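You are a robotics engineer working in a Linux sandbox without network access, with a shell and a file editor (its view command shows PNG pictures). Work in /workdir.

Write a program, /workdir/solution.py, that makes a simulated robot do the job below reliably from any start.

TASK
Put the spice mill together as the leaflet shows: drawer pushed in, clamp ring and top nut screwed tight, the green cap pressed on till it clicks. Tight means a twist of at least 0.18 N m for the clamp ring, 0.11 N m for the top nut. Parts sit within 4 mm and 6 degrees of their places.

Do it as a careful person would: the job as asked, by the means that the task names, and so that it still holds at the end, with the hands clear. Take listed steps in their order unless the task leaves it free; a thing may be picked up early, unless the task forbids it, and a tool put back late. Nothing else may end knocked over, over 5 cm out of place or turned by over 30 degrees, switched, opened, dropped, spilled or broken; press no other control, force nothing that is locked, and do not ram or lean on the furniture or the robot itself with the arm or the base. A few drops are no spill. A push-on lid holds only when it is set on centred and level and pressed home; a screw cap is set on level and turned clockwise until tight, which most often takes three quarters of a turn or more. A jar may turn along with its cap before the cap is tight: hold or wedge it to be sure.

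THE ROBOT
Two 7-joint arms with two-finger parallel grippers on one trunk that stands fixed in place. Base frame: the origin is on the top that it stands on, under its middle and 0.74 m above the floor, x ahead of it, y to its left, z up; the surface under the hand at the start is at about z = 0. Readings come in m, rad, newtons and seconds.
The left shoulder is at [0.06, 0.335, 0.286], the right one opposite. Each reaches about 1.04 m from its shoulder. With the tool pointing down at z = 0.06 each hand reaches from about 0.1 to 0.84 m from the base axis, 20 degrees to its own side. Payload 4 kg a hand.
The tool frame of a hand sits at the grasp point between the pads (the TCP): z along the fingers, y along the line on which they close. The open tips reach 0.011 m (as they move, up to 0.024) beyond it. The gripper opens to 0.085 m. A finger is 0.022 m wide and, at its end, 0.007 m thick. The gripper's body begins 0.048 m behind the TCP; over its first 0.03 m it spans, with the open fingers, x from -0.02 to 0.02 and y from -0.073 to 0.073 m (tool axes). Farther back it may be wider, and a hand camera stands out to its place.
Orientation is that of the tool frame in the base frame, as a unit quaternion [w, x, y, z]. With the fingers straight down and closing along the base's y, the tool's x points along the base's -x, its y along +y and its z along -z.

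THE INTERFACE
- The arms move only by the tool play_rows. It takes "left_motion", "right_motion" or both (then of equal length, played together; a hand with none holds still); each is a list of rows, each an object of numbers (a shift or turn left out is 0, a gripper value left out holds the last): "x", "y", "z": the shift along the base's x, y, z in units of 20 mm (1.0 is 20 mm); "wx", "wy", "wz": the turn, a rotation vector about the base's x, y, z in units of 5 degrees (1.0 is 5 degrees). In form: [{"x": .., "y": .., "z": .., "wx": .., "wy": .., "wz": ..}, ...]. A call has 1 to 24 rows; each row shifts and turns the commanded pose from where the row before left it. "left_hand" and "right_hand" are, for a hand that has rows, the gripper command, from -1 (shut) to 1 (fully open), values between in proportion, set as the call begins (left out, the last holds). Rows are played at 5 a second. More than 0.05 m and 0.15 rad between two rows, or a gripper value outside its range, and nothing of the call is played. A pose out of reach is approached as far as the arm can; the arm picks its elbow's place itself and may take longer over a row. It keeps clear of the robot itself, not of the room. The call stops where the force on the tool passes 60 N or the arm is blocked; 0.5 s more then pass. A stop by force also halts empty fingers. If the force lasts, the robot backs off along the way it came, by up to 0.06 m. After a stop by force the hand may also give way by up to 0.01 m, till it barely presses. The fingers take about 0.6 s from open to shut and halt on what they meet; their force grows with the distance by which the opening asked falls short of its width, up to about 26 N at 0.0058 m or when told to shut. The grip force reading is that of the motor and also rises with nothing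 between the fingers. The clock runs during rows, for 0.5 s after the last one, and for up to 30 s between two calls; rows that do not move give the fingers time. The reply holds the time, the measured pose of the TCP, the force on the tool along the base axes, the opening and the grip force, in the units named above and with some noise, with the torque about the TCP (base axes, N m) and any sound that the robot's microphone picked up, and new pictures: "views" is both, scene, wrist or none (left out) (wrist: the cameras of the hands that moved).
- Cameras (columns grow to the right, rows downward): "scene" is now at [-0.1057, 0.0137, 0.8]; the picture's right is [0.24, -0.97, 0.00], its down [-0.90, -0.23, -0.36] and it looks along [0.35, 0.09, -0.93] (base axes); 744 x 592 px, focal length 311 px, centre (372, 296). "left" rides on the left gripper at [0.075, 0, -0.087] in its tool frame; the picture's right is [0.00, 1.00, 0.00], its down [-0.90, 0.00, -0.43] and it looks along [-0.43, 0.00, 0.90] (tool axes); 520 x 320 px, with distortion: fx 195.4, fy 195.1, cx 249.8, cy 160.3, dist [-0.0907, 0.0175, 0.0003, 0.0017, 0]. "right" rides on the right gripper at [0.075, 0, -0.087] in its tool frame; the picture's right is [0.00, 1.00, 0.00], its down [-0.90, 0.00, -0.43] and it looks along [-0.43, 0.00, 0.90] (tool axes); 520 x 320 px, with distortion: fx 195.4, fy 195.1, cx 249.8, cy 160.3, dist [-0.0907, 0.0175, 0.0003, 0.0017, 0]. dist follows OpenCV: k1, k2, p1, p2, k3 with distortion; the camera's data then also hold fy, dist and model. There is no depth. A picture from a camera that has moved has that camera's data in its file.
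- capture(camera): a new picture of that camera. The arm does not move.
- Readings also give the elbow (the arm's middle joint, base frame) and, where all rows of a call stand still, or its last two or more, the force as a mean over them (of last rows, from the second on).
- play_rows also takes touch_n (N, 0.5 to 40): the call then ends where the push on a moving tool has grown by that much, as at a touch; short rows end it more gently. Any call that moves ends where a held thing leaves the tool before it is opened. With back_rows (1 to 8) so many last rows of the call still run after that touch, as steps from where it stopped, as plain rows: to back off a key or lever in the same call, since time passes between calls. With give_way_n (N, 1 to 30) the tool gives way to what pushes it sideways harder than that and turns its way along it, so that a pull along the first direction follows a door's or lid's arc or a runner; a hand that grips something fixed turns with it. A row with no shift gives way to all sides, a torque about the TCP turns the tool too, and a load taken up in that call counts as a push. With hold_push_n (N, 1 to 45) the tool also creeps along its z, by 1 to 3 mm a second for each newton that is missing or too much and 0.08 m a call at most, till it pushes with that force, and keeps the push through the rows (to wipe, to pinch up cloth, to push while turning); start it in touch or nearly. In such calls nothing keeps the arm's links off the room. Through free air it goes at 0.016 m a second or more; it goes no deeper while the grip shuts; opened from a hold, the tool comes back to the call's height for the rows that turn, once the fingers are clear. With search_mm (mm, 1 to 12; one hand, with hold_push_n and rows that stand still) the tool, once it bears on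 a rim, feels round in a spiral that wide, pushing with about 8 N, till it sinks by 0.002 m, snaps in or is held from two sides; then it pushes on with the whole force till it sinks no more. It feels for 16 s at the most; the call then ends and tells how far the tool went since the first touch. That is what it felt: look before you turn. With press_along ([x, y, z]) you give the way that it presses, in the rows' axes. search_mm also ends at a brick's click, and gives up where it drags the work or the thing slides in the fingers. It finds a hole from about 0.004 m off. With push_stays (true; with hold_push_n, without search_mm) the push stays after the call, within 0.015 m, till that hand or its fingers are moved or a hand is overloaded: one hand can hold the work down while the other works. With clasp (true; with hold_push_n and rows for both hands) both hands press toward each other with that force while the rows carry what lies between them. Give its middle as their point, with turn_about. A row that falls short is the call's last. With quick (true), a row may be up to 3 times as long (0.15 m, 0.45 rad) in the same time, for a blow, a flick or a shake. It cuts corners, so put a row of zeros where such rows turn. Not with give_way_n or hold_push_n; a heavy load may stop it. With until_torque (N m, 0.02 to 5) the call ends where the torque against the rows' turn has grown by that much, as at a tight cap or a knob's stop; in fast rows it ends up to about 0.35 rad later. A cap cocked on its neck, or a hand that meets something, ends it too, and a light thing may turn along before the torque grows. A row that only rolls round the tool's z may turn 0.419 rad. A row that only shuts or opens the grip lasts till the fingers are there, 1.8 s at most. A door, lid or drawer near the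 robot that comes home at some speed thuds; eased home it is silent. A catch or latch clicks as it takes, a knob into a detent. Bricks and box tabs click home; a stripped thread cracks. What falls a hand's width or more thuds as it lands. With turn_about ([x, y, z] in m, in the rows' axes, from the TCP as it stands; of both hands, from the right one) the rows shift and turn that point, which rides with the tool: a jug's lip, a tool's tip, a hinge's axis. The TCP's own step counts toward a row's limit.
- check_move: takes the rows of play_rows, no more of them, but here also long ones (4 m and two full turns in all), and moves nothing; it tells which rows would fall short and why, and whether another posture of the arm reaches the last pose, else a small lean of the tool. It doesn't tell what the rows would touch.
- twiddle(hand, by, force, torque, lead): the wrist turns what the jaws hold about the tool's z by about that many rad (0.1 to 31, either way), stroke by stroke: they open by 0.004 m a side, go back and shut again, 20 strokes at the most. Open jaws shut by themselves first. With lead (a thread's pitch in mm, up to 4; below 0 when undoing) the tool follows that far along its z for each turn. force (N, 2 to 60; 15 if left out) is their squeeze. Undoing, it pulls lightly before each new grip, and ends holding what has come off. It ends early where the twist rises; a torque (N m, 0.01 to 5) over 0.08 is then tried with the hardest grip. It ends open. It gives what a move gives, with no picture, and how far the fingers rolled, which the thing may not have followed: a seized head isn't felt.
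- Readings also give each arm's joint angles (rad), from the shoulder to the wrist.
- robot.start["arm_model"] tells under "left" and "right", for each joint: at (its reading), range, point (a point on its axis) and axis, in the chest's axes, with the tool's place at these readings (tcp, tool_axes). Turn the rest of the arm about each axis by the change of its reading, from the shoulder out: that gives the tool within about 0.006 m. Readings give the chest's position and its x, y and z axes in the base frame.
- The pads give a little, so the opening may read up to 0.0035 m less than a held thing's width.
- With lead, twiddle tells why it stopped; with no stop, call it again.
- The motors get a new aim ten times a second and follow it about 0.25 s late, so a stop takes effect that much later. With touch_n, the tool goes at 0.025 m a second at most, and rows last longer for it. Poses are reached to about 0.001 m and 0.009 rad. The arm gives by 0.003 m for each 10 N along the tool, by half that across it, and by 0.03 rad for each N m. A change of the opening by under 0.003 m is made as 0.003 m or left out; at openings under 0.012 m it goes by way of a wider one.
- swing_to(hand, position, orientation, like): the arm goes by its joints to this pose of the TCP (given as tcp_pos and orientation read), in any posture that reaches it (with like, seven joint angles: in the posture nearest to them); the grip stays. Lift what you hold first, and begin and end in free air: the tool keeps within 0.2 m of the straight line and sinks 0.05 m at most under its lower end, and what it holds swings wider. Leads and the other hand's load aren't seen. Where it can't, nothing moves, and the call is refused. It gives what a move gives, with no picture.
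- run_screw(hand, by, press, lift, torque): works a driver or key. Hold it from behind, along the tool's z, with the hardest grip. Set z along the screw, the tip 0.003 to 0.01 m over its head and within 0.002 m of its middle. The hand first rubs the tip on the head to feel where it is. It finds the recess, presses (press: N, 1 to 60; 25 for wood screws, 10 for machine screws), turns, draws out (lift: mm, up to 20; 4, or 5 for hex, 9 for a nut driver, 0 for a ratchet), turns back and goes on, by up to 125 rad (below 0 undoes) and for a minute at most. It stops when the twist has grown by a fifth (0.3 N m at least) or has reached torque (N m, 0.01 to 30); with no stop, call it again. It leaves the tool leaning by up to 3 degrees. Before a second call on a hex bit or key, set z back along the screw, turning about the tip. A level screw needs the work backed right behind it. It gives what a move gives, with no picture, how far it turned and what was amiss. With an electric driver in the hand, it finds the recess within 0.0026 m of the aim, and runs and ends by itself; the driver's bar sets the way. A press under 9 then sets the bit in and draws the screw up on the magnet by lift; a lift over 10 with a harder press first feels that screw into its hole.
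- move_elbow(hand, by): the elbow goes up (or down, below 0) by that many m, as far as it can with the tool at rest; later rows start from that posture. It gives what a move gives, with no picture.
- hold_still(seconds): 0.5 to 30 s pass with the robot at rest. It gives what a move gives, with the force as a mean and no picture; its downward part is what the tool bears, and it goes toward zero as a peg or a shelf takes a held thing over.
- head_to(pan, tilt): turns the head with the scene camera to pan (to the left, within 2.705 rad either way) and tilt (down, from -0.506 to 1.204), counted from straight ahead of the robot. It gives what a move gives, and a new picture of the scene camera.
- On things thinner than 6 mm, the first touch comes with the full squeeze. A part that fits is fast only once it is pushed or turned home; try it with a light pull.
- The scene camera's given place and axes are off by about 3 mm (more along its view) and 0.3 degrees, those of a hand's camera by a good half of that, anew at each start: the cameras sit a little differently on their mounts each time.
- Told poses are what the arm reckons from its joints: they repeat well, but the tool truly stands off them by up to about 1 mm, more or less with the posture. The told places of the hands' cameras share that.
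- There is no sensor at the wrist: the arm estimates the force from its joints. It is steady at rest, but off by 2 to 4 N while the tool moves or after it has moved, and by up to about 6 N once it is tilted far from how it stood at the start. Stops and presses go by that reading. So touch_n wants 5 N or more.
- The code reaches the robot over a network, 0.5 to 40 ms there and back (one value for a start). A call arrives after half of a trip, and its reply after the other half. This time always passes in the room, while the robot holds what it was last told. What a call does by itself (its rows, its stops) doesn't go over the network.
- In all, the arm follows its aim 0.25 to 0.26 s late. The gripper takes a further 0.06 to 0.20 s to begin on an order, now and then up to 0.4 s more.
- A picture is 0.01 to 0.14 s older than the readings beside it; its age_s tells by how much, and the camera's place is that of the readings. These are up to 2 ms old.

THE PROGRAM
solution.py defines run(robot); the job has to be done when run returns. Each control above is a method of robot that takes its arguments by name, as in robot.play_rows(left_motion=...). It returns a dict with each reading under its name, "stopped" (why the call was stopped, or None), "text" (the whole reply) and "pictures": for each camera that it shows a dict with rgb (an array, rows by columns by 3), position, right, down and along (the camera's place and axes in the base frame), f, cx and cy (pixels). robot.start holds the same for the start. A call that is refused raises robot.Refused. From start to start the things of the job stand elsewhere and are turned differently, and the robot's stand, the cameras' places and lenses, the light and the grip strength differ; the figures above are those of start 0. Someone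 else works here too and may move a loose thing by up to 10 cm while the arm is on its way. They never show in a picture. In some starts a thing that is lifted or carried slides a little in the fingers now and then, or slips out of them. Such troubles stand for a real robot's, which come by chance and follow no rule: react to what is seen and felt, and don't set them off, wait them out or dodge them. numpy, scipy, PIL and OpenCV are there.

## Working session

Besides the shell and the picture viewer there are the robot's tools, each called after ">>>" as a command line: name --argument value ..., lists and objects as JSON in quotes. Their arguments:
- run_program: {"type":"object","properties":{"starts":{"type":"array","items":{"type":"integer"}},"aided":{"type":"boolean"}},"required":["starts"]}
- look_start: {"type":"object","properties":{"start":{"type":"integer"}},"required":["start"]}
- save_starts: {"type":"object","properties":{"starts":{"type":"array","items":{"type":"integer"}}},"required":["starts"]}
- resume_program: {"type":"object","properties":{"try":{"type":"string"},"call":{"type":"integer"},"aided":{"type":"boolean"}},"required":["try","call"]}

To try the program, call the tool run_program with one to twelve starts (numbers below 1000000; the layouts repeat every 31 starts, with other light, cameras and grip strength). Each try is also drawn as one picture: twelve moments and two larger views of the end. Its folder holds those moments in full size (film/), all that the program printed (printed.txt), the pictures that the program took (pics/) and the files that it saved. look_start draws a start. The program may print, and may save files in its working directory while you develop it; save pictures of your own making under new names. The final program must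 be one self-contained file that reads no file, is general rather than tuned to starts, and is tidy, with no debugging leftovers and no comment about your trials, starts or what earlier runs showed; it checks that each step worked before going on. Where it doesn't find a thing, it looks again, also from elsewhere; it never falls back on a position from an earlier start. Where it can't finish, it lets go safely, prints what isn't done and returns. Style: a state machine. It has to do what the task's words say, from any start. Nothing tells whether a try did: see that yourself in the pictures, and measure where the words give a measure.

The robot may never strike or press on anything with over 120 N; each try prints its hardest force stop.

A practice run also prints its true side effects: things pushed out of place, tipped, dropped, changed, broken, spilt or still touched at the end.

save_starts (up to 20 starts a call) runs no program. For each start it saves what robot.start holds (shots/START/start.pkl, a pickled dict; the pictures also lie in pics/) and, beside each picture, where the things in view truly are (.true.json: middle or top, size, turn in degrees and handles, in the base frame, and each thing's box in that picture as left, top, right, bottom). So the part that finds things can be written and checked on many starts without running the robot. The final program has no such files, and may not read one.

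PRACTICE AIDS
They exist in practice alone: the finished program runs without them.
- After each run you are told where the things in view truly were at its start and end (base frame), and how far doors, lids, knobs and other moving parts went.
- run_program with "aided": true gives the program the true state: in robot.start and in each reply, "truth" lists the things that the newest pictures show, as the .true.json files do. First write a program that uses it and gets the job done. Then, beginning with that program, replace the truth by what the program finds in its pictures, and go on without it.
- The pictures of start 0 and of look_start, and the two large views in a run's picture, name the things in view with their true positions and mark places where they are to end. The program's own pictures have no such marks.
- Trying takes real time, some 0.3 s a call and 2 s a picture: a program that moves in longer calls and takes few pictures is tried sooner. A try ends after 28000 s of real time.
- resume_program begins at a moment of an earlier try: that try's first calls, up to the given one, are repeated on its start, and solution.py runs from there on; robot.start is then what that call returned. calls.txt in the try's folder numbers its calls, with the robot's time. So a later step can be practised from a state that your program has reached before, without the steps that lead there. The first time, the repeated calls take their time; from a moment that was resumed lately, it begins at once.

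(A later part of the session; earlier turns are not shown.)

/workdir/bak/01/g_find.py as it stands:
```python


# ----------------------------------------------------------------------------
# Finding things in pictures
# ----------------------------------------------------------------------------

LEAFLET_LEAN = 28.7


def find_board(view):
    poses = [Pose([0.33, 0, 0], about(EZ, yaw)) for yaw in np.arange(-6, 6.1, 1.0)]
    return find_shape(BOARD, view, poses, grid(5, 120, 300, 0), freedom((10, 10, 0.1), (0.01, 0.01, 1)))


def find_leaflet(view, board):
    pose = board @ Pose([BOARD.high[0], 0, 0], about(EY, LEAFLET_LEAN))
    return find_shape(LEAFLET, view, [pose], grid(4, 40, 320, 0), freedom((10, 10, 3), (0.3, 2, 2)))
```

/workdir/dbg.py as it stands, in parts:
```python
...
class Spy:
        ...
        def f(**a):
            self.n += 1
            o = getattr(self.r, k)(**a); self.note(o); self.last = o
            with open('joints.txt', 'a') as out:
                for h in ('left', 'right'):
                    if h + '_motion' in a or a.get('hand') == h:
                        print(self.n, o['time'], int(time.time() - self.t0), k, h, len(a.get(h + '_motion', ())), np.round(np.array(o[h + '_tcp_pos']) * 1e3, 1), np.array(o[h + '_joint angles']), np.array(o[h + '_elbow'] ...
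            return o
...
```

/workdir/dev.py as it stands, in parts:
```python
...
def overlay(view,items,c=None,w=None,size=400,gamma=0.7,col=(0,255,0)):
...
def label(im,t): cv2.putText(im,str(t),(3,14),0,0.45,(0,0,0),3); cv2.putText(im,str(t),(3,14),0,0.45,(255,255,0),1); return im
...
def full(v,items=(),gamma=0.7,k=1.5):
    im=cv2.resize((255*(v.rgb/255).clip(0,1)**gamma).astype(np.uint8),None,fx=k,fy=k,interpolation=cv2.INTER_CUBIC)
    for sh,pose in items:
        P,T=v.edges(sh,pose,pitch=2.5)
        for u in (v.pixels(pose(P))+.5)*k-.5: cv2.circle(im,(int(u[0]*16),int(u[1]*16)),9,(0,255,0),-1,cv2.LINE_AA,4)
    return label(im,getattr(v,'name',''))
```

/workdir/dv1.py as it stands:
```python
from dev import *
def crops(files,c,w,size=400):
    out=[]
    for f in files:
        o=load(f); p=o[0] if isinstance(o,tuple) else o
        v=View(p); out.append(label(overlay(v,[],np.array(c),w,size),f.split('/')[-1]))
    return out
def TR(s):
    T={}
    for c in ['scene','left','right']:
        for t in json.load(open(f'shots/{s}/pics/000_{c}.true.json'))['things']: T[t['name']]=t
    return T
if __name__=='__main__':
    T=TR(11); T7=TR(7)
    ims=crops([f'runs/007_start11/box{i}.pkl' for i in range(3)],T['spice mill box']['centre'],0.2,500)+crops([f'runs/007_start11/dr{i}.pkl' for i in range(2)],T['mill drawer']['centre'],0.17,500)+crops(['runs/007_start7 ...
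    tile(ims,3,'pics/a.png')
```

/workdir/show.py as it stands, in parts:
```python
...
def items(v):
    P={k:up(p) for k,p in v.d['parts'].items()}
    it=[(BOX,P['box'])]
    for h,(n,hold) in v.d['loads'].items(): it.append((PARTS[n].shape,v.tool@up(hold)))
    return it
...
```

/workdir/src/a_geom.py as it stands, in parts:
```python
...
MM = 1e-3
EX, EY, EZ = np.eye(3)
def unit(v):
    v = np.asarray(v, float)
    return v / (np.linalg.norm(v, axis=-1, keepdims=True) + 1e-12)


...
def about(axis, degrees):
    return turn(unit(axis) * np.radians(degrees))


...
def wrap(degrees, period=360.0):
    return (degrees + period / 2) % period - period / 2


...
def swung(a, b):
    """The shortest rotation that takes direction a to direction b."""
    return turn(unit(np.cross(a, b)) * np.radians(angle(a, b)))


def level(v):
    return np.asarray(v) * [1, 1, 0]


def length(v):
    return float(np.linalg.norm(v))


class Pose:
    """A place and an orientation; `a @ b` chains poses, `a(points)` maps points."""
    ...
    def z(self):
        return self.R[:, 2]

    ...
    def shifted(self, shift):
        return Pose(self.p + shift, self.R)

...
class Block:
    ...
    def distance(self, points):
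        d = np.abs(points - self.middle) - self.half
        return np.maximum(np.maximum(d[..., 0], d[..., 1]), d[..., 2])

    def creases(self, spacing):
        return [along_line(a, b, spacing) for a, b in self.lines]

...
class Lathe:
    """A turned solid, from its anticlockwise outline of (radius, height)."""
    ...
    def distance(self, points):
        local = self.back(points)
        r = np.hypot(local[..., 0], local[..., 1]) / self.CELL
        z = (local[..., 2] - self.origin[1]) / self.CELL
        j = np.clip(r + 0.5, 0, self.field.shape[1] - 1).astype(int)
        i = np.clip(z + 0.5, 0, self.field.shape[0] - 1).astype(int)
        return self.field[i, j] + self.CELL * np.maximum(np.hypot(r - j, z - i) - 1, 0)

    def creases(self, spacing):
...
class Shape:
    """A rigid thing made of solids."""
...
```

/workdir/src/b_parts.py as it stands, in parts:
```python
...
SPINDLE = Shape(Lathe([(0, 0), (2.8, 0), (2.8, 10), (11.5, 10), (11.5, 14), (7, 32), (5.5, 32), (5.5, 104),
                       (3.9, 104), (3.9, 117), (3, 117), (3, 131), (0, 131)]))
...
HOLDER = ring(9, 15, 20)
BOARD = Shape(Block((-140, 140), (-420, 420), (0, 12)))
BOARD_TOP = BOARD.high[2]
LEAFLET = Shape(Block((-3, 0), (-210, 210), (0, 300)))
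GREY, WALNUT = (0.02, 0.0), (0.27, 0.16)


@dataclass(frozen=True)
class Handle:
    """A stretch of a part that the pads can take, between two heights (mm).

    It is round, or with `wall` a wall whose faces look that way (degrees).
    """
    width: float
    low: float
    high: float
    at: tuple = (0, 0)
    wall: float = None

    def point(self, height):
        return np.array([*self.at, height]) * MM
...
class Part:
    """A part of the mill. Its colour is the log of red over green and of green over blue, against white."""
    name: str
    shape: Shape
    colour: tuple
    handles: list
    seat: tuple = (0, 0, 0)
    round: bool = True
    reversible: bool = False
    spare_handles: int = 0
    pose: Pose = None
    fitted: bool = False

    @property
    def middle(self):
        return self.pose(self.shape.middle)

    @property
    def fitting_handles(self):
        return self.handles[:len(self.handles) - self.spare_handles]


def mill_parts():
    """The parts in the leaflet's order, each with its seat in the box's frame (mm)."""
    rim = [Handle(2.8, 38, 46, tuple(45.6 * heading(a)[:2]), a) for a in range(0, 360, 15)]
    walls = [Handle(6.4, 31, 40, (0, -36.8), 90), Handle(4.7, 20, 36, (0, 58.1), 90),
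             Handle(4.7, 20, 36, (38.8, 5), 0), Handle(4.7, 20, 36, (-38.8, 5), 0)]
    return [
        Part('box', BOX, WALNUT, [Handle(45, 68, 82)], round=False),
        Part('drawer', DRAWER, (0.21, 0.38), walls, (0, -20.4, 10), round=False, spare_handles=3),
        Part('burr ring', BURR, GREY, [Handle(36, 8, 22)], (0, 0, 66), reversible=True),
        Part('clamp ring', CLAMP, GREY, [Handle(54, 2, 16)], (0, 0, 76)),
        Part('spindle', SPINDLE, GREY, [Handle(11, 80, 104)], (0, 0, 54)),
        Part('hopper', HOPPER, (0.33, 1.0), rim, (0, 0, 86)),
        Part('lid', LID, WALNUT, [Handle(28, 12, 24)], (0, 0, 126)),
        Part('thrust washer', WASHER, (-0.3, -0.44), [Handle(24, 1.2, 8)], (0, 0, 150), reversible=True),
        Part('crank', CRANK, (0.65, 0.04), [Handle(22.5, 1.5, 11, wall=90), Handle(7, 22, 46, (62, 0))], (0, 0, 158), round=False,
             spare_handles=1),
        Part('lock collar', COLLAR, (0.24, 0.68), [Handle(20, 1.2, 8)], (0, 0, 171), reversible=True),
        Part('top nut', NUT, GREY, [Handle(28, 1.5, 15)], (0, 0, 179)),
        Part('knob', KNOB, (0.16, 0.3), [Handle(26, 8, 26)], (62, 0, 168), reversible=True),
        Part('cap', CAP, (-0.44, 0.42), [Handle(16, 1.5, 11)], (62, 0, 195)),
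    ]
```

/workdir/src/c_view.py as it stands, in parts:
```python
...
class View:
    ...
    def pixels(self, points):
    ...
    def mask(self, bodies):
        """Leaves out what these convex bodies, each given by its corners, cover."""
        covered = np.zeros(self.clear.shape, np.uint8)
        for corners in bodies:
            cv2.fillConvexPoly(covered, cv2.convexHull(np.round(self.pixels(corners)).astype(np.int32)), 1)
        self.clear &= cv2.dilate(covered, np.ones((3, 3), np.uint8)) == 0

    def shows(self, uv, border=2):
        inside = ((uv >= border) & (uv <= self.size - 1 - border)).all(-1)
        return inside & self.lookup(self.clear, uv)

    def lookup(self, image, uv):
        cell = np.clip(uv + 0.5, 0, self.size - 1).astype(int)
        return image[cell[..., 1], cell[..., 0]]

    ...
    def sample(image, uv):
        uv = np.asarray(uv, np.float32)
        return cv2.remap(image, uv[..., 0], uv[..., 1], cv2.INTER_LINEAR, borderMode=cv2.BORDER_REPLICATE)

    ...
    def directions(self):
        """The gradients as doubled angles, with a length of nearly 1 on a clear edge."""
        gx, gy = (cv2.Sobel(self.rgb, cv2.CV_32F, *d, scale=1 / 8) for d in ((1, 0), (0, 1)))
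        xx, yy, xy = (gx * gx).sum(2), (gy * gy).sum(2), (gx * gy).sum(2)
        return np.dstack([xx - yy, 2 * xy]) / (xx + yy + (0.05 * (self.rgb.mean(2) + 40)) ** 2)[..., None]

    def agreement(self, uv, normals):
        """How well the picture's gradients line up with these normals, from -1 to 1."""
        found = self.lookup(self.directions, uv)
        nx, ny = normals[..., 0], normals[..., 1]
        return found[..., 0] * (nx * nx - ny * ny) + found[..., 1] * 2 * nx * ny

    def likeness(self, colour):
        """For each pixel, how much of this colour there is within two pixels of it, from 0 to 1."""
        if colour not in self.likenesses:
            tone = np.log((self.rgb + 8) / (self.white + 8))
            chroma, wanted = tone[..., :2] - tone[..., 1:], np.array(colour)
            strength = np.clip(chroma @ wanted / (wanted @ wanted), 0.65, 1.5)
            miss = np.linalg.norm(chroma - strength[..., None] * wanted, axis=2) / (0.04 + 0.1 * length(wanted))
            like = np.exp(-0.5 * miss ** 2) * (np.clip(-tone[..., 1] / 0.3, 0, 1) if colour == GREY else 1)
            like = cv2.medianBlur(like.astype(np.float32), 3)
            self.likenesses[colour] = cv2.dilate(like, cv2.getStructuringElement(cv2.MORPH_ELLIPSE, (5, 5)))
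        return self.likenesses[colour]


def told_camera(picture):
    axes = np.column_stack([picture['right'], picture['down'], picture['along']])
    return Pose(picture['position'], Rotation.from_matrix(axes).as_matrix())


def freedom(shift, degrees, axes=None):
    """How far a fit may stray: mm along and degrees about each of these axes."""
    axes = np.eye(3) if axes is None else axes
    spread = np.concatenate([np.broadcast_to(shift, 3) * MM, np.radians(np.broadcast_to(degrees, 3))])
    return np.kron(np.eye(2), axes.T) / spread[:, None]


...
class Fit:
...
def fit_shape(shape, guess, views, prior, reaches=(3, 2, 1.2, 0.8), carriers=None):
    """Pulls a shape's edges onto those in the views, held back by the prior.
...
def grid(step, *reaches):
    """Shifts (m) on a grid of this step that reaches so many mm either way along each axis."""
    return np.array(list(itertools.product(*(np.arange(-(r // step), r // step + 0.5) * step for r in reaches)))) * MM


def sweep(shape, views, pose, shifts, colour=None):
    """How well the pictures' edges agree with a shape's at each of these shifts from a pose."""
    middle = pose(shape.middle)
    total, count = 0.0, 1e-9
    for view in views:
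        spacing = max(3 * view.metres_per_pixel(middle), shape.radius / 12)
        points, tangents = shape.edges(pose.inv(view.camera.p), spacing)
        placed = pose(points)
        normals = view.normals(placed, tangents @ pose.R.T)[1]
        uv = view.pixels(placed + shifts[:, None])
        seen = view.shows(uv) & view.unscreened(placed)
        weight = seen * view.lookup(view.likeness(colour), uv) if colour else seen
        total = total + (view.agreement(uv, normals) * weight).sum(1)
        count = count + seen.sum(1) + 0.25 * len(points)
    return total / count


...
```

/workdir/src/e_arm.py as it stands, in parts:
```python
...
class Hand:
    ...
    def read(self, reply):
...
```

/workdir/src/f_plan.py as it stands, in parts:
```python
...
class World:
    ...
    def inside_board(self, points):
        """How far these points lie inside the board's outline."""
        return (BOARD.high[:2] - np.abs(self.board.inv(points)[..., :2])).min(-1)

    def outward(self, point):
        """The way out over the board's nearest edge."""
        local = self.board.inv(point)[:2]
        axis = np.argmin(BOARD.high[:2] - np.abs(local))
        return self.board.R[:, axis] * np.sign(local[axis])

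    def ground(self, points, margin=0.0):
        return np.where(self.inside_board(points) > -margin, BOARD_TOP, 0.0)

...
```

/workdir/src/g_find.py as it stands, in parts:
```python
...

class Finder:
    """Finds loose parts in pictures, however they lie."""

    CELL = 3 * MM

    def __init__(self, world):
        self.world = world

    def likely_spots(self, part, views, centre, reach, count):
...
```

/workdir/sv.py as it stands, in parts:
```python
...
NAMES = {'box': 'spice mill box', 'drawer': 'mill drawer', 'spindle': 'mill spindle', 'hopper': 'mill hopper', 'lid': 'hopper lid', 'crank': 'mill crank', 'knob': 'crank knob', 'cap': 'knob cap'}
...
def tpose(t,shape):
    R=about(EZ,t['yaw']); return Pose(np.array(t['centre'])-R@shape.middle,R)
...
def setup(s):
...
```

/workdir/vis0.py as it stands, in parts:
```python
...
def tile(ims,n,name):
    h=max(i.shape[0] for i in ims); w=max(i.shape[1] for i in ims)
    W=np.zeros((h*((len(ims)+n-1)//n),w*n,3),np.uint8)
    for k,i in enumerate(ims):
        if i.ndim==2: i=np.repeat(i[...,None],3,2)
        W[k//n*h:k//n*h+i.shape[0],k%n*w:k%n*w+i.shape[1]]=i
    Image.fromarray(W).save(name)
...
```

View /workdir/pics/a.png

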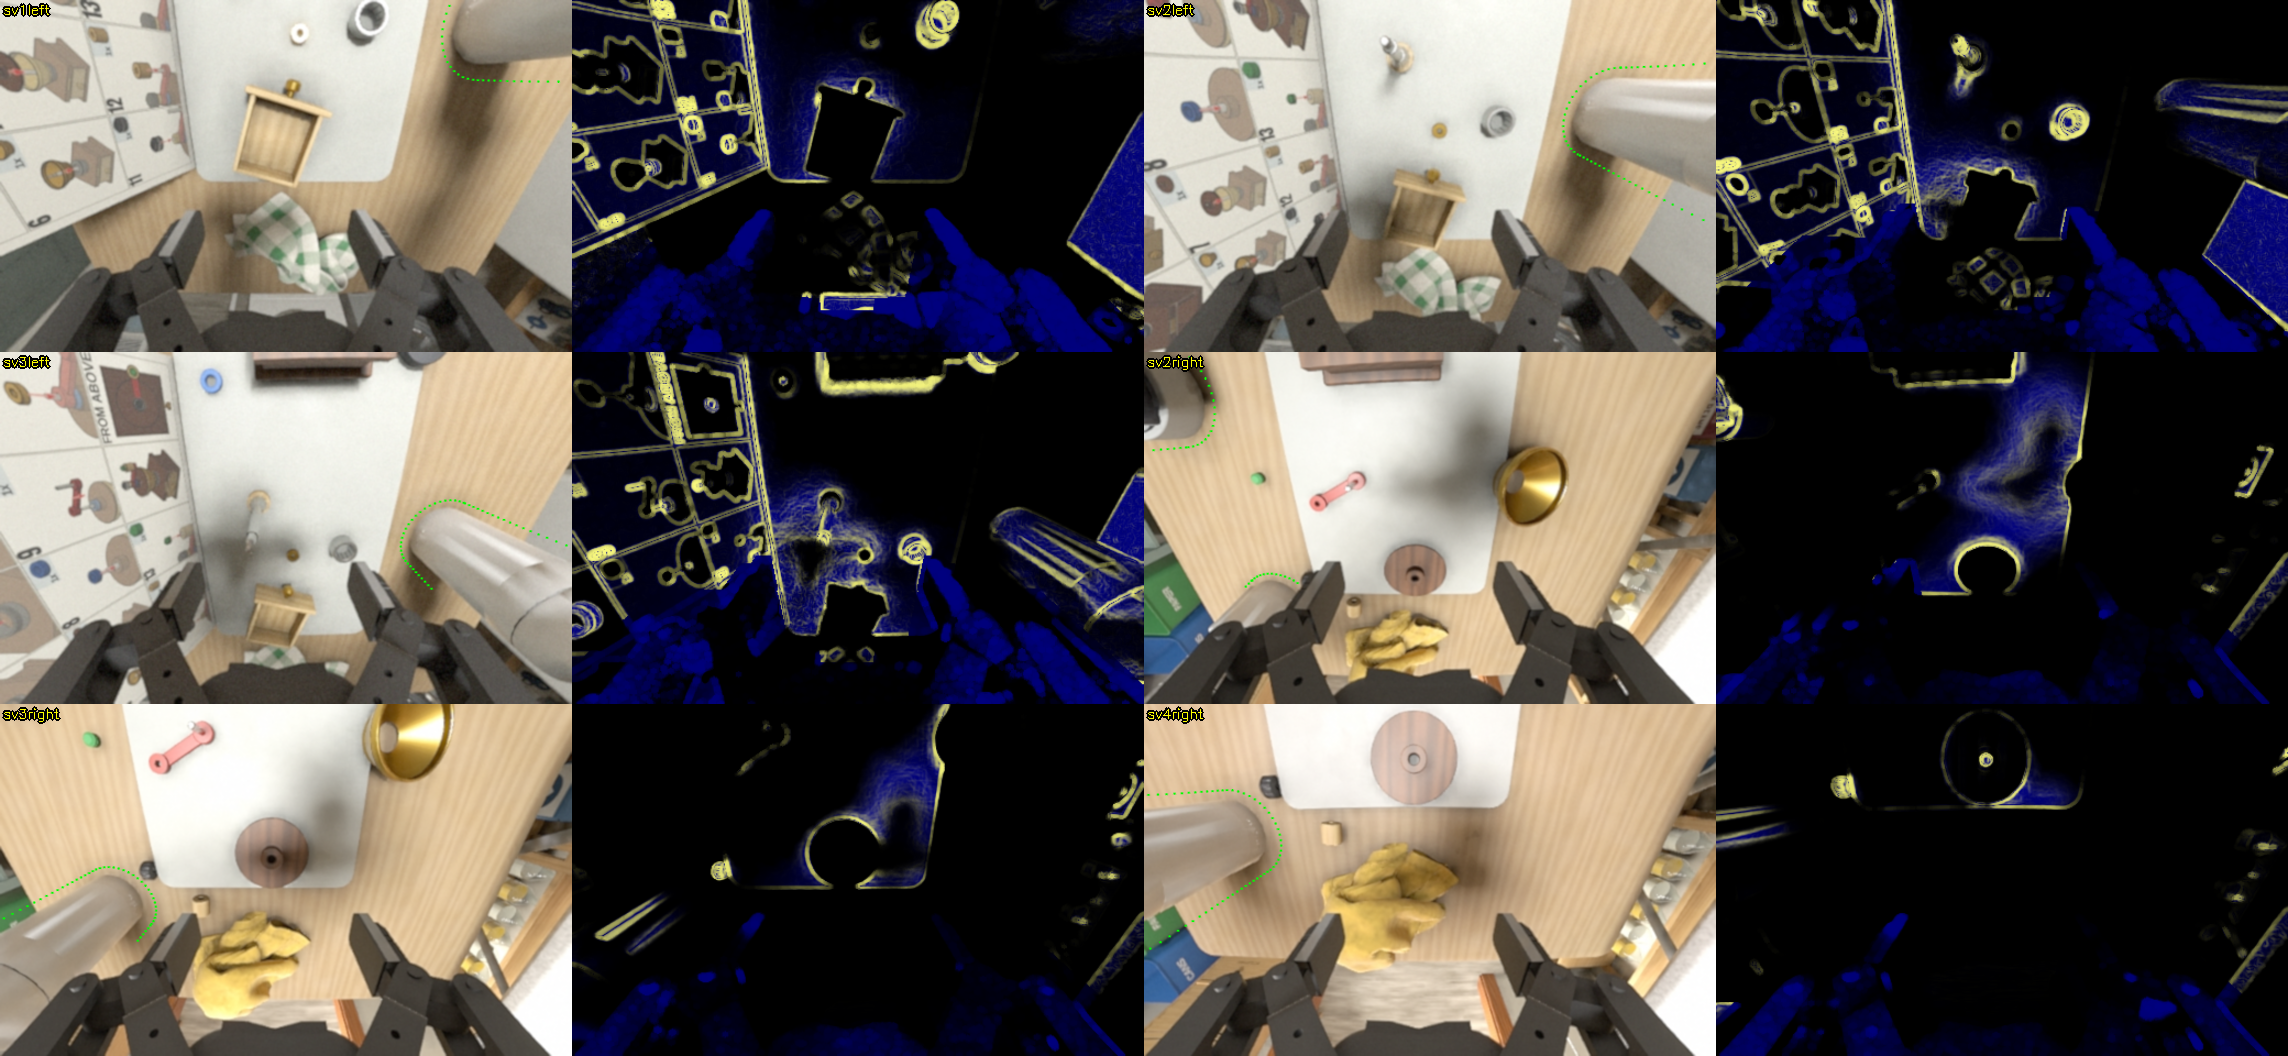

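```bash
cd /workdir; python3 - <<'EOF'
p='src/b_parts.py'; s=open(p).read()
s=s.replace("GREY, WALNUT = (0.02, 0.0), (0.27, 0.16)\n","SPINDLE_IN_HOLDER = Shape(*SPINDLE.solids, *HOLDER.solids)\n")
s=s.replace('''    """A part of the mill. Its colour is the log of red over green and of green over blue, against white."""
''','')
s=s.replace('''@dataclass(frozen=True)
class Handle:''','''@dataclass(frozen=True)
class Colour:
    """Against the board's white: the logs of red over green and of green over blue, and how much darker."""
    red: float = 0.02
    yellow: float = 0.0
    dark: float = 0.0


WALNUT, BRASS = Colour(0.27, 0.16), Colour(0.24, 0.68)


@dataclass(frozen=True)
class Handle:''').replace("colour: tuple","colour: Colour")
for a,b in (("DRAWER, (","DRAWER, Colour("),("BURR, GREY","BURR, Colour(dark=0.3)"),("CLAMP, GREY","CLAMP, Colour(dark=0.6)"),("SPINDLE, GREY","SPINDLE, Colour(dark=0.2)"),("NUT, GREY","NUT, Colour(dark=1.0)"),("HOPPER, (","HOPPER, Colour("),("WASHER, (","WASHER, Colour("),("CRANK, (","CRANK, Colour("),("COLLAR, (0.24, 0.68)","COLLAR, BRASS"),("KNOB, (","KNOB, Colour("),("CAP, (","CAP, Colour(")):
    assert a in s,a; s=s.replace(a,b)
open(p,'w').write(s)
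p='src/c_view.py'; s=open(p).read()
i=s.index('    def likeness('); j=s.index('def told_camera')
s=s[:i]+'''    def matches(self, colour):
        """For each pixel, how like this colour it is, from 0 to 1."""
        tone = np.log((self.rgb + 8) / (self.white + 8))
        chroma, wanted = tone[..., :2] - tone[..., 1:], np.array([colour.red, colour.yellow])
        strength = np.clip(chroma @ wanted / (wanted @ wanted), 0.6, 1.5)
        leeway = 0.04 + 0.1 * length(wanted) + 0.04 * np.clip(-tone[..., 1], 0, 2) * (colour.dark > 0)
        like = np.exp(-0.5 * (np.linalg.norm(chroma - strength[..., None] * wanted, axis=2) / leeway) ** 2)
        return (like * np.clip(-tone[..., 1] / colour.dark, 0, 1) ** 2 if colour.dark else like).astype(np.float32)

    def likeness(self, colour):
        """For each pixel, how much of this colour there is within two pixels of it; any colour will do for None."""
        if colour not in self.likenesses:
            like = cv2.medianBlur(self.matches(colour), 3) if colour else np.ones(self.clear.shape, np.float32)
            self.likenesses[colour] = cv2.dilate(like, cv2.getStructuringElement(cv2.MORPH_ELLIPSE, (5, 5)))
        return self.likenesses[colour]

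    def nearness(self, uv):
        """For each pixel, how near it is to one of these, from 0 to 1."""
        blank = np.ones(self.clear.shape, np.uint8)
        blank[tuple(np.round(uv[self.shows(uv)]).astype(int).T[::-1])] = 0
        return np.exp(-0.5 * (np.minimum(cv2.distanceTransform(blank, cv2.DIST_L2, 3), 9) / 1.8) ** 2)


'''+s[j:]
s=s.replace("weight = seen * view.lookup(view.likeness(colour), uv) if colour else seen","weight = seen * view.lookup(view.likeness(colour), uv)")
open(p,'w').write(s)

p='src/g_find.py'; s=open(p).read()
i=s.index('class Finder:')
s=s[:i]+'''class Search:
    """The search for one loose part in some pictures, however it lies."""

    CELL = 3 * MM
    SURE = 0.3

    def __init__(self, world, part, views):
        self.world, self.part, self.views = world, part, views
        self.shape, self.colour = part.shape, part.colour
        if part.name == 'spindle' and 'holder' not in world.fixtures:
            self.shape, self.colour = SPINDLE_IN_HOLDER, None
        self.size = self.shape.high - self.shape.low
        rim = world.board(BOARD.creases(MM)[0])
        self.telling = {view: view.likeness(self.colour) * view.clear * (1 - view.nearness(view.pixels(rim)))
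                        for view in views}

    def likely_spots(self, centre, reach, count):
        """Places near the centre where edges of the part's colour run all ways, the likeliest first."""
        xs, ys = (np.arange(-r, r, self.CELL) for r in reach)
        cells = np.stack(np.meshgrid(xs, ys, 0.0, indexing='ij'), -1)[:, :, 0] + level(centre)
        slender = self.shape is SPINDLE_IN_HOLDER
        heights = np.array([0.15, 0.7, 0.95]) * self.size[2] if slender else [0.6 * self.size[2]]
        spread = (0.15 if slender else 0.3) * max(self.size[:2]) / self.CELL
        merit = 1.0
        for height in heights:
            total, weight = 0.0, 0.3
            for view in self.views:
                edges = view.directions * self.telling[view][..., None]
                edges = np.dstack([edges, np.linalg.norm(edges, axis=2)]).astype(np.float32)
                uv = view.pixels(cells + (BOARD_TOP / 2 + height) * EZ)
                seen = view.shows(uv) * np.clip((unit(view.camera.p - cells)[..., 2] - 0.45) / 0.3, 0, 1)
                edges = cv2.GaussianBlur(view.sample(cv2.GaussianBlur(edges, (0, 0), 1), uv), (0, 0), spread)
                total = total + seen * (edges[..., 2] - (0 if slender else 0.8) * np.linalg.norm(edges[..., :2], axis=2))
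                weight = weight + seen
            merit = merit * cv2.GaussianBlur(total / weight, (0, 0), 1) ** (1 / len(heights))
        peaks = (merit == ndimage.maximum_filter(merit, int(3 * spread) | 1)) & (merit > 0.2 * merit.max())
        return cells[peaks][np.argsort(-merit[peaks])[:count]]

    def resting(self, R, spot, ground):
        return Pose(level(spot - R @ self.shape.middle) + EZ * (ground - (self.shape.points @ R[2]).min()), R)

    def rests(self, spot, tumbled):
        """Poses in which the part may lie with its middle over a spot: flat, on the board's edge, or tumbled."""
        world, part = self.world, self.part
        period = 90 if part is world.box else 360
        count = round(period / min(30.0, np.degrees(7 * MM / self.shape.radius)))
        turns = [about(EZ, period * k / count) for k in range(count)]
        grounds = {world.ground(spot, side * (4 * MM + max(self.size[:2]) / 4)).item() for side in (-1, 1)}
        if tumbled:
            tilts = (60, 90) if part.reversible else (60, 90, 135) if part.round else (90, 135, 180, 225, 270)
            ways = [R @ about(EX, tilt) for R in turns for tilt in tilts]
            ways += [about(EX, 180)] * (part.round and not part.reversible)
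            return [self.resting(R, spot, ground) for R in ways for ground in grounds]
        upright = turns[:1] if part.round else turns
        poses = [self.resting(R, spot, ground) for R in upright for ground in grounds]
        if -self.shape.radius < world.inside_board(spot) < self.shape.radius / 2:
            steepest = min(35.0, np.degrees(2 * BOARD_TOP / max(self.size[:2])))
            poses += [self.resting(about(np.cross(EZ, world.outward(spot)), share * steepest) @ R, spot, 0.0)
                      for R in upright for share in (0.55, 0.9)]
        return poses

    def settle(self, guess, views):
        """Fits the part from a guess; one that is all but flat on the ground is fitted as flat."""
        least = min(12.0, np.degrees(0.5 * BOARD_TOP / length(self.size[:2])))
        pose = guess
        if abs(wrap(guess.tilt, 180)) > least:
            pose = fit_shape(self.shape, guess, views, freedom(3, 8)).pose
        if abs(wrap(pose.tilt, 180)) > least:
            return pose
        R = swung(pose.z, EZ * np.sign(pose.z[2])) @ pose.R
        middle = pose(self.shape.middle)
        flat = self.resting(R, middle, self.world.ground(middle, 0.15 * max(self.size[:2])).item())
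        return fit_shape(self.shape, flat, views, freedom((4, 4, 0.3), (0.05, 0.05, 0.1 if self.part.round else 4))).pose

    def quality(self, pose, views):
        """How well a pose fits: the part's edges have to be in the pictures, and the pictures' edges on the part."""
        shown, wanted, explained, present = 0.0, 1e-9, 0.0, 1e-9
        for view in views:
            points, tangents = view.edges(self.shape, pose, 1.2)
            if len(points) < 8:
                continue
            uv, normals = view.normals(pose(points), tangents @ pose.R.T)
            body = np.zeros(view.clear.shape, np.uint8)
            cv2.fillConvexPoly(body, cv2.convexHull(np.round(uv).astype(np.int32)), 1)
            weight = 1 - 0.6 * view.lookup(cv2.erode(body, np.ones((3, 3), np.uint8)), uv)
            shown += weight @ (view.agreement(uv, normals) * view.lookup(view.likeness(self.colour), uv))
            wanted += weight.sum() + 8
            region = cv2.dilate(body, np.ones((9, 9), np.uint8)) > 0
            strength = (view.directions[region] ** 2).sum(1) * self.telling[view][region]
            explained += strength @ view.nearness(uv)[region]
            present += strength.sum()
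        return max(shown, 0) / wanted * explained / present

    def fit_near(self, spot, tumbled):
        """The best fit of the part near a spot."""
        shape = self.shape
        around = spot + shape.middle[2] * EZ + shape.radius * grid(700, 700, 700, 0)
        sight = [view.shows(view.pixels(around)).mean() ** 2 / length(view.camera.p - spot) ** 2 for view in self.views]
        views = [self.views[k] for k in np.argsort(sight)[::-1][:3] if sight[k] >= 0.3 * max(sight)]
        poses = self.rests(spot, tumbled)
        broad = (2 * shape.radius if tumbled else length(self.size[:2])) / MM
        shifts = grid(np.clip(broad / 30, 1.5, 3.5), 5 + broad / 7, 5 + broad / 7, 0)
        scores = np.array([sweep(shape, views[:2], pose, shifts, self.colour) for pose in poses])
        fits = [self.settle(poses[k].shifted(shifts[np.argmax(scores[k])]), views) for k in np.argsort(-scores.max(1))[:4]]
        return max((Fit(pose, self.quality(pose, views)) for pose in fits), key=lambda fit: fit.support)

    def find(self, centre, reach, count=4):
        """The best fit of the part within reach (x, y) of the centre."""
        best = Fit(None)
        spots = self.likely_spots(centre, reach, count)
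        small = self.shape.radius < 0.035
        for tumbled in (False, True):
            for spot in spots:
                if small or best.support < (0.5 * self.SURE if tumbled else self.SURE):
                    fit = self.fit_near(spot, tumbled)
                    LOG.append(fit)
                    best = max(best, fit, key=lambda fit: fit.support)
        return best
LOG = []
'''
open(p,'w').write(s)
EOF
cat > t.py <<'EOF'
from sv import *
ORDER=['box','hopper','lid','drawer','crank','thrust washer','cap','clamp ring','burr ring','top nut','spindle','lock collar','knob']
BASE=Shape(Lathe([(0,0),(48,0),(48,300),(0,300)]))
for s in map(int,sys.argv[1:]):
    vs,T,W=setup(s); ims=[]; out='%2d '%s; t0=time.time()
    for v in vs: v.mask([pose((sh if sh is LEAFLET else BASE).points) for sh,pose in W.fixtures.values()])
    for n in ORDER:
        p=W.parts[n]; LOG.clear(); S=Search(W,p,vs); f=S.find(W.board.p,(0.27,0.53)); t=T[NAMES.get(n,n)]
        err=lambda f:length(f.pose(p.shape.middle)-t['centre'])*1e3
        false=max([g.support for g in LOG if err(g)>25]+[0]); true=max([g.support for g in LOG if err(g)<12]+[0])
        dt=f.pose.tilt-t['tilt']; dt=min(f.pose.tilt,180-f.pose.tilt)-min(t['tilt'],180-t['tilt']) if p.reversible else dt
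        dy=0 if p.round else wrap(f.pose.yaw-t['yaw'],90 if n=='box' else 360)
        out+=' %s %2d/%-2d'%(n[:4],true*100,false*100)+(' [e%d t%d/%d y%d]'%(err(f),f.pose.tilt,t['tilt'],dy) if err(f)>5 or abs(dt)>4 or abs(dy)>4 else '')
        v=min(vs,key=lambda v:length(v.camera.p-t['centre'])+(not v.shows(v.pixels(t['centre']))))
        ims.append(label(overlay(v,[(S.shape,f.pose)],np.array(t['centre']),size=200),n))
        p.pose=f.pose
        for v in vs: v.mask([f.pose(S.shape.points)])
    print(out,' %ds'%(time.time()-t0),flush=True); tile(ims,7,f'pics/d{s}.png')
EOF
cat > both <<'EOF'
#!/bin/sh
export OMP_NUM_THREADS=1 OPENBLAS_NUM_THREADS=1
python3 $1 $2 > /tmp/o1 2>&1 & python3 $1 $3 > /tmp/o2 2>&1; wait; cat /tmp/o1 /tmp/o2
EOF
chmod +x both; ./both t.py "31 33 35 36 0 1 2" "40 43 44 45 5 7 13"
```

```text
31  box 25/1  hopp 21/7  [e4 t12/18 y0] lid 30/0  draw 28/6  cran 41/0  thru 56/0  cap 35/40 [e690 t61/180 y0] clam 42/10 burr 25/21 [e5 t0/0 y0] top  50/26 spin  0/16 [e406 t136/0 y0] lock 39/20 knob 24/11 [e10 t20/0 y0]  28s
33  box 24/1  hopp 29/4  lid 44/0  draw 33/0  cran 56/0  thru 47/0  cap 37/38 [e738 t137/0 y0] clam 37/13 burr 34/12 top  22/16 [e1 t94/90 y0] spin  0/17 [e376 t58/0 y0] lock 38/11 knob 35/14  18s
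35  box 24/2  hopp 51/8  lid 44/0  draw 17/6  cran 40/0  thru 38/0  cap 38/33 [e3 t136/0 y0] clam 22/7  [e6 t17/16 y0] burr 29/19 top  39/9  spin  0/16 [e357 t83/0 y0] lock 35/20 knob  0/11 [e405 t0/0 y0]  28s
36  box 29/2  hopp 35/8  lid 44/0  draw 34/0  cran 48/0  thru 57/0  cap 44/40 clam 49/15 burr 48/11 top  24/6  [e3 t20/33 y0] spin  0/14 [e631 t59/0 y0] lock 40/17 knob 26/18 [e3 t84/90 y0]  22s
 0  box 24/1  hopp 20/4  [e5 t11/18 y0] lid 30/0  draw 34/0  cran 38/0  thru 61/0  cap 32/37 [e689 t60/180 y0] clam 41/9  burr 41/18 top  57/12 spin  0/15 [e370 t59/0 y0] lock 63/19 knob 37/15  18s
 1  box 32/0  hopp 56/3  lid 51/0  draw 28/7  cran 35/0  thru 43/0  [e9 t61/0 y0] cap 55/37 clam 31/8  burr 35/8  top  17/15 spin  0/14 [e356 t88/0 y0] lock  0/18 [e706 t65/0 y0] knob  0/16 [e578 t0/0 y0]  26s
 2  box 29/1  hopp 34/4  lid 47/0  draw 36/0  cran 53/0  thru 48/0  [e9 t54/0 y0] cap 32/34 [e736 t60/0 y0] clam 32/11 burr 34/11 top  18/12 [e4 t13/90 y0] spin 28/4  lock 43/11 knob 24/13 [e6 t97/90 y0]  13s
40  box 24/1  hopp 32/8  [e11 t7/0 y0] lid 45/0  draw 32/0  cran 46/0  thru 51/0  cap 58/41 clam 37/11 burr 29/19 top  60/21 spin  0/12 [e635 t59/0 y0] lock 38/19 knob 49/17  22s
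43  box 26/1  hopp 46/3  lid 44/0  draw 25/13 cran  0/0  [e17 t179/0 y179] thru 46/0  cap 31/38 [e726 t58/90 y0] clam 31/13 burr 28/26 [e7 t12/0 y0] top  23/26 [e313 t134/33 y0] spin 22/6  lock 40/14 knob 40/13  25s
44  box 23/3  hopp 31/9  [e5 t13/14 y0] lid 44/0  draw 38/0  cran 50/0  thru 60/0  cap 38/40 [e888 t60/134 y0] clam 54/11 burr 18/19 [e642 t0/29 y0] top   0/13 [e749 t88/0 y0] spin  0/12 [e632 t61/0 y0] lock 61/19 knob 43/18  23s
45  box 29/0  hopp 55/7  lid 42/0  draw 23/10 cran 46/0  [e4 t5/0 y0] thru 58/0  cap  0/38 [e705 t61/0 y0] clam 38/14 burr 35/20 top  54/21 spin  0/17 [e401 t92/0 y0] lock 61/19 knob 35/18  30s
 5  box 17/2  hopp 36/3  lid 25/3  [e6 t0/0 y0] draw 29/5  cran 53/0  thru 55/0  cap 40/36 clam 44/9  burr 37/21 top  22/15 [e4 t145/33 y0] spin  0/14 [e413 t134/0 y0] lock  0/16 [e700 t61/0 y0] knob 18/19 [e327 t55/90 y0]  28s
 7  box 28/2  hopp  0/18 [e29 t88/0 y0] lid 13/13 [e25 t129/0 y0] draw  0/14 [e555 t134/0 y144] cran 32/0  thru 50/0  cap 54/35 [e1 t179/0 y0] clam 50/8  [e3 t4/0 y0] burr 39/19 top  54/11 spin  0/15 [e411 t134/0 y0] lock 47/17 knob 47/18  59s
13  box 23/2  hopp 32/3  lid 44/0  draw 33/0  cran 48/0  thru 53/0  cap 31/37 [e886 t59/134 y0] clam 41/13 burr 16/29 [e189 t86/29 y0] top  44/10 spin  0/15 [e409 t134/0 y0] lock 61/16 knob 42/17  18s
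```

```bash
cd /workdir; python3 - <<'EOF'
p='src/g_find.py'; s=open(p).read()
s=s.replace('''class Search:''','''def floor_cells(centre, reach, step):
    xs, ys = (np.arange(-r, r, step) for r in reach)
    return np.stack(np.meshgrid(xs, ys, 0.0, indexing='ij'), -1)[:, :, 0] + level(centre)


def find_clutter(world, views):
    """Large things beside the board that do not look like the table, as one low shape."""
    step = 6
    cells = floor_cells(world.board.p, (0.2, 0.72), step * MM)
    beside = world.inside_board(cells) < -0.004
    odd, seen = np.zeros((2, *beside.shape))
    for view in views:
        uv = view.pixels(cells + 0.01 * EZ)
        shown = view.shows(uv) & beside & (unit(view.camera.p - cells)[..., 2] > 0.55)
        tone = np.log(view.lookup(view.rgb, uv) + 8)
        chroma = tone[..., :2] - tone[..., 1:]
        odd += shown & (np.linalg.norm(chroma - np.median(chroma[shown], axis=0), axis=2) > 0.12)
        seen += shown
    solid = ndimage.binary_fill_holes(ndimage.binary_closing(odd > 0.6 * seen, iterations=1))
    solid = ndimage.binary_opening(solid, ndimage.iterate_structure(ndimage.generate_binary_structure(2, 1), 4))
    blocks = []
    for row, line in zip(cells[::2] / MM, solid[::2]):
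        for run, in ndimage.find_objects(ndimage.label(line)[0]):
            blocks.append(Block(row[0, 0] + [-step, step], row[[run.start, run.stop - 1], 1] + [-step, step], (0, 30)))
    return Shape(*blocks) if blocks else None


class Search:''')
s=s.replace('''        xs, ys = (np.arange(-r, r, self.CELL) for r in reach)
        cells = np.stack(np.meshgrid(xs, ys, 0.0, indexing='ij'), -1)[:, :, 0] + level(centre)
        slender''','''        cells = floor_cells(centre, reach, self.CELL)
        slender''')
s=s.replace('''        peaks = (merit ==''','''        if 'clutter' in self.world.fixtures:
            merit *= self.world.fixtures['clutter'][0].distance(cells + 0.01 * EZ) > 0
        peaks = (merit ==''')
s=s.replace("5 + broad / 7, 5 + broad / 7","5 + broad / 6, 5 + broad / 6")
open(p,'w').write(s)
s=open('t.py').read()
s=s.replace("        p=W.parts[n];","        if n=='crank': W.fixtures['clutter']=(find_clutter(W,vs),Pose()); cl=[full(vs[k],[W.fixtures['clutter']],k=.7) for k in (0,-1)]; tile(cl,2,f'pics/c{s}.png')\n        p=W.parts[n];")
open('t.py','w').write(s)
EOF
./both t.py "31 33 35 36 0 1 2" "40 43 44 45 5 7 13"; python3 -c "
from dev import *
tile([np.array(Image.open(f'pics/c{s}.png')) for s in (31,33,35,36,40,43,44,45)],2,'pics/a.png')"
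```

```text
31  box 25/2  hopp 21/7  [e4 t12/18 y0] lid 30/0  draw 28/7  cran 41/0  thru 56/0  cap 35/0  [e3 t0/180 y0] clam 42/10 burr 25/21 [e5 t0/0 y0] top  50/26 spin  0/16 [e406 t136/0 y0] lock 39/15 knob 46/11  34s
33  box 24/1  hopp 29/5  lid 44/0  draw 33/0  cran 56/0  thru 47/0  cap 37/0  [e2 t135/0 y0] clam 37/13 burr 34/12 top  22/17 [e1 t94/90 y0] spin 23/6  lock 38/16 knob 34/16  19s
35  box 24/2  hopp 51/8  lid 44/0  draw 18/6  cran 40/0  thru 38/0  cap 38/0  [e3 t136/0 y0] clam 22/7  [e6 t17/16 y0] burr 29/16 top  39/10 spin  0/16 [e609 t89/0 y0] lock 35/11 knob  0/11 [e405 t0/0 y0]  30s
36  box 29/2  hopp 35/8  lid 44/0  draw 34/0  cran 48/0  thru 57/0  cap 44/0  clam 49/15 burr 48/11 top  24/6  [e3 t20/33 y0] spin  0/14 [e631 t59/0 y0] lock 40/17 knob 29/17  26s
 0  box 24/1  hopp 20/4  [e5 t11/18 y0] lid 31/0  draw 34/0  cran 38/0  thru 61/0  cap 32/10 clam 41/9  burr 41/18 top  57/12 spin  0/16 [e358 t88/0 y0] lock 63/13 knob 38/15  21s
 1  box 32/0  hopp 56/3  lid 51/0  draw 28/7  cran 35/0  thru 43/0  [e9 t61/0 y0] cap 55/0  clam 31/8  burr 35/8  top  17/15 spin  0/14 [e661 t60/0 y0] lock 38/18 knob  0/16 [e578 t0/0 y0]  32s
 2  box 29/1  hopp 34/3  lid 47/0  draw 36/0  cran 53/0  thru 48/0  [e9 t54/0 y0] cap 32/0  clam 32/11 burr 34/11 top  18/12 [e4 t13/90 y0] spin 28/4  lock 43/14 knob 29/15  16s
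40  box 24/1  hopp 37/8  [e8 t4/0 y0] lid 45/0  draw 32/0  cran 46/0  thru 51/0  cap 58/0  clam 37/11 burr 29/19 top  60/20 spin  0/15 [e355 t84/0 y0] lock 38/19 knob 49/17  26s
43  box 26/2  hopp 46/3  lid 44/0  draw 25/12 cran  0/0  [e20 t136/0 y178] thru 46/0  cap 31/6  [e2 t58/90 y0] clam 31/13 burr 29/26 [e6 t11/0 y0] top  23/26 [e313 t134/33 y0] spin 22/3  lock 40/13 knob 40/12  30s
44  box 23/3  hopp 31/9  [e5 t13/14 y0] lid 44/0  draw 38/0  cran 50/0  thru 60/0  cap 38/16 [e3 t139/134 y0] clam 54/16 burr 18/19 [e642 t0/29 y0] top   0/13 [e749 t88/0 y0] spin  0/15 [e398 t93/0 y0] lock 61/20 knob 43/18  27s
45  box 29/0  hopp 55/7  lid 42/0  draw 35/0  cran 46/0  [e4 t5/0 y0] thru 58/0  cap 43/5  [e1 t179/0 y0] clam 38/14 burr 35/20 top  54/22 spin  0/14 [e661 t61/0 y0] lock 61/18 knob 35/18  31s
 5  box 17/3  hopp 36/3  lid 44/0  draw 29/5  cran 53/0  thru 55/0  cap 40/0  clam 44/9  burr 37/24 top  22/15 [e4 t145/33 y0] spin  0/13 [e399 t59/0 y0] lock 39/15 knob 19/20 [e328 t55/90 y0]  31s
 7  box 28/2  hopp  0/3  [e19 t16/0 y0] lid 50/0  draw  0/15 [e351 t89/0 y146] cran 32/0  thru 50/0  cap 54/0  [e1 t179/0 y0] clam 50/8  [e3 t4/0 y0] burr 39/19 top  54/16 spin  0/13 [e626 t136/0 y0] lock 47/22 knob 47/17  73s
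13  box 23/2  hopp 32/3  lid 44/0  draw 33/0  cran 48/0  thru 53/0  cap 31/18 [e2 t0/134 y0] clam 41/15 burr 16/29 [e189 t86/29 y0] top  44/10 spin  0/14 [e408 t134/0 y0] lock 61/20 knob 42/17  31s
```

View /workdir/pics/a.png

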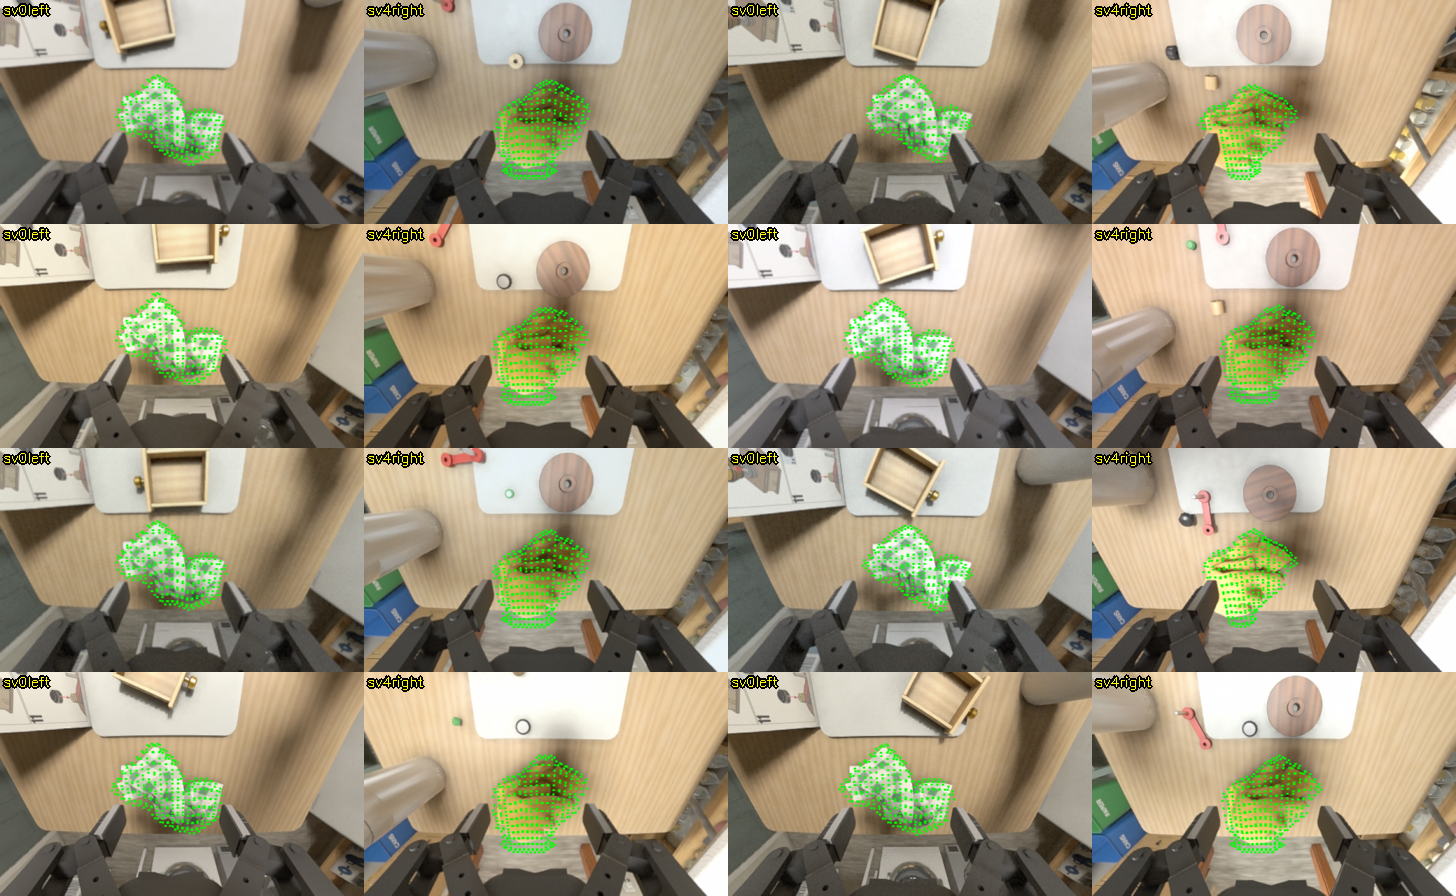

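```bash
cd /workdir; sed -i 's/^        peaks = (merit ==/        self.merit = merit\n        peaks = (merit ==/' src/g_find.py
cat > t2.py <<'EOF'
from sv import *
BASE=Shape(Lathe([(0,0),(48,0),(48,300),(0,300)]))
ims=[]
for s,n in ((31,'spindle'),(45,'spindle'),(43,'crank'),(7,'hopper'),(35,'knob'),(44,'burr ring')):
    vs,T,W=setup(s)
    for v in vs: v.mask([pose((sh if sh is LEAFLET else BASE).points) for sh,pose in W.fixtures.values()])
    for m,p in W.parts.items():
        if m!=n and p.shape.radius>0.04:
            for v in vs: v.mask([tpose(T[NAMES.get(m,m)],p.shape)(p.shape.points)])
    W.fixtures['clutter']=(find_clutter(W,vs),Pose())
    S=Search(W,W.parts[n],vs); sp=S.likely_spots(W.board.p,(.27,.53),4); c=np.array(T[NAMES.get(n,n)]['centre']); print(n,c,np.round((sp-c)[:,:2]*1e3).tolist())
    m=(255*(S.merit/S.merit.max())[::-1,::-1]).astype(np.uint8); m=cv2.cvtColor(cv2.resize(m,None,fx=1.3,fy=1.3),cv2.COLOR_GRAY2RGB)
    u=(np.array([.53,.27])-(c-W.board.p)[1::-1])/.003*1.3; cv2.circle(m,tuple(u.astype(int)),14,(255,0,0)); ims.append(label(m,f'{s} {n}'))
    best=sorted(vs,key=lambda v:length(v.camera.p-c)+(not v.shows(v.pixels(c))))[:2]
    ims.append(np.hstack([overlay(v,[],c,0.2,234) for v in best]))
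tile(ims,4,'pics/a.png')
EOF
python3 t2.py
```

```text
spindle [0.39 0.22 0.08] [[-105.0, 370.0], [-69.0, -605.0], [-93.0, 355.0], [-81.0, -608.0]]
spindle [0.39 0.17 0.08] [[-107.0, 371.0], [-68.0, -607.0], [-95.0, 356.0], [-89.0, -631.0]]
crank [ 0.2  -0.4   0.04] [[2.0, 25.0]]
hopper [ 0.47 -0.03  0.04] [[-191.0, -298.0], [-104.0, -268.0], [40.0, 2.0]]
knob [ 0.21 -0.15  0.03] [[87.0, 720.0], [207.0, 684.0], [-63.0, 30.0], [12.0, 723.0]]
burr ring [0.19 0.41 0.02] [[101.0, -624.0], [128.0, -90.0], [-1.0, 3.0], [98.0, -525.0]]
```

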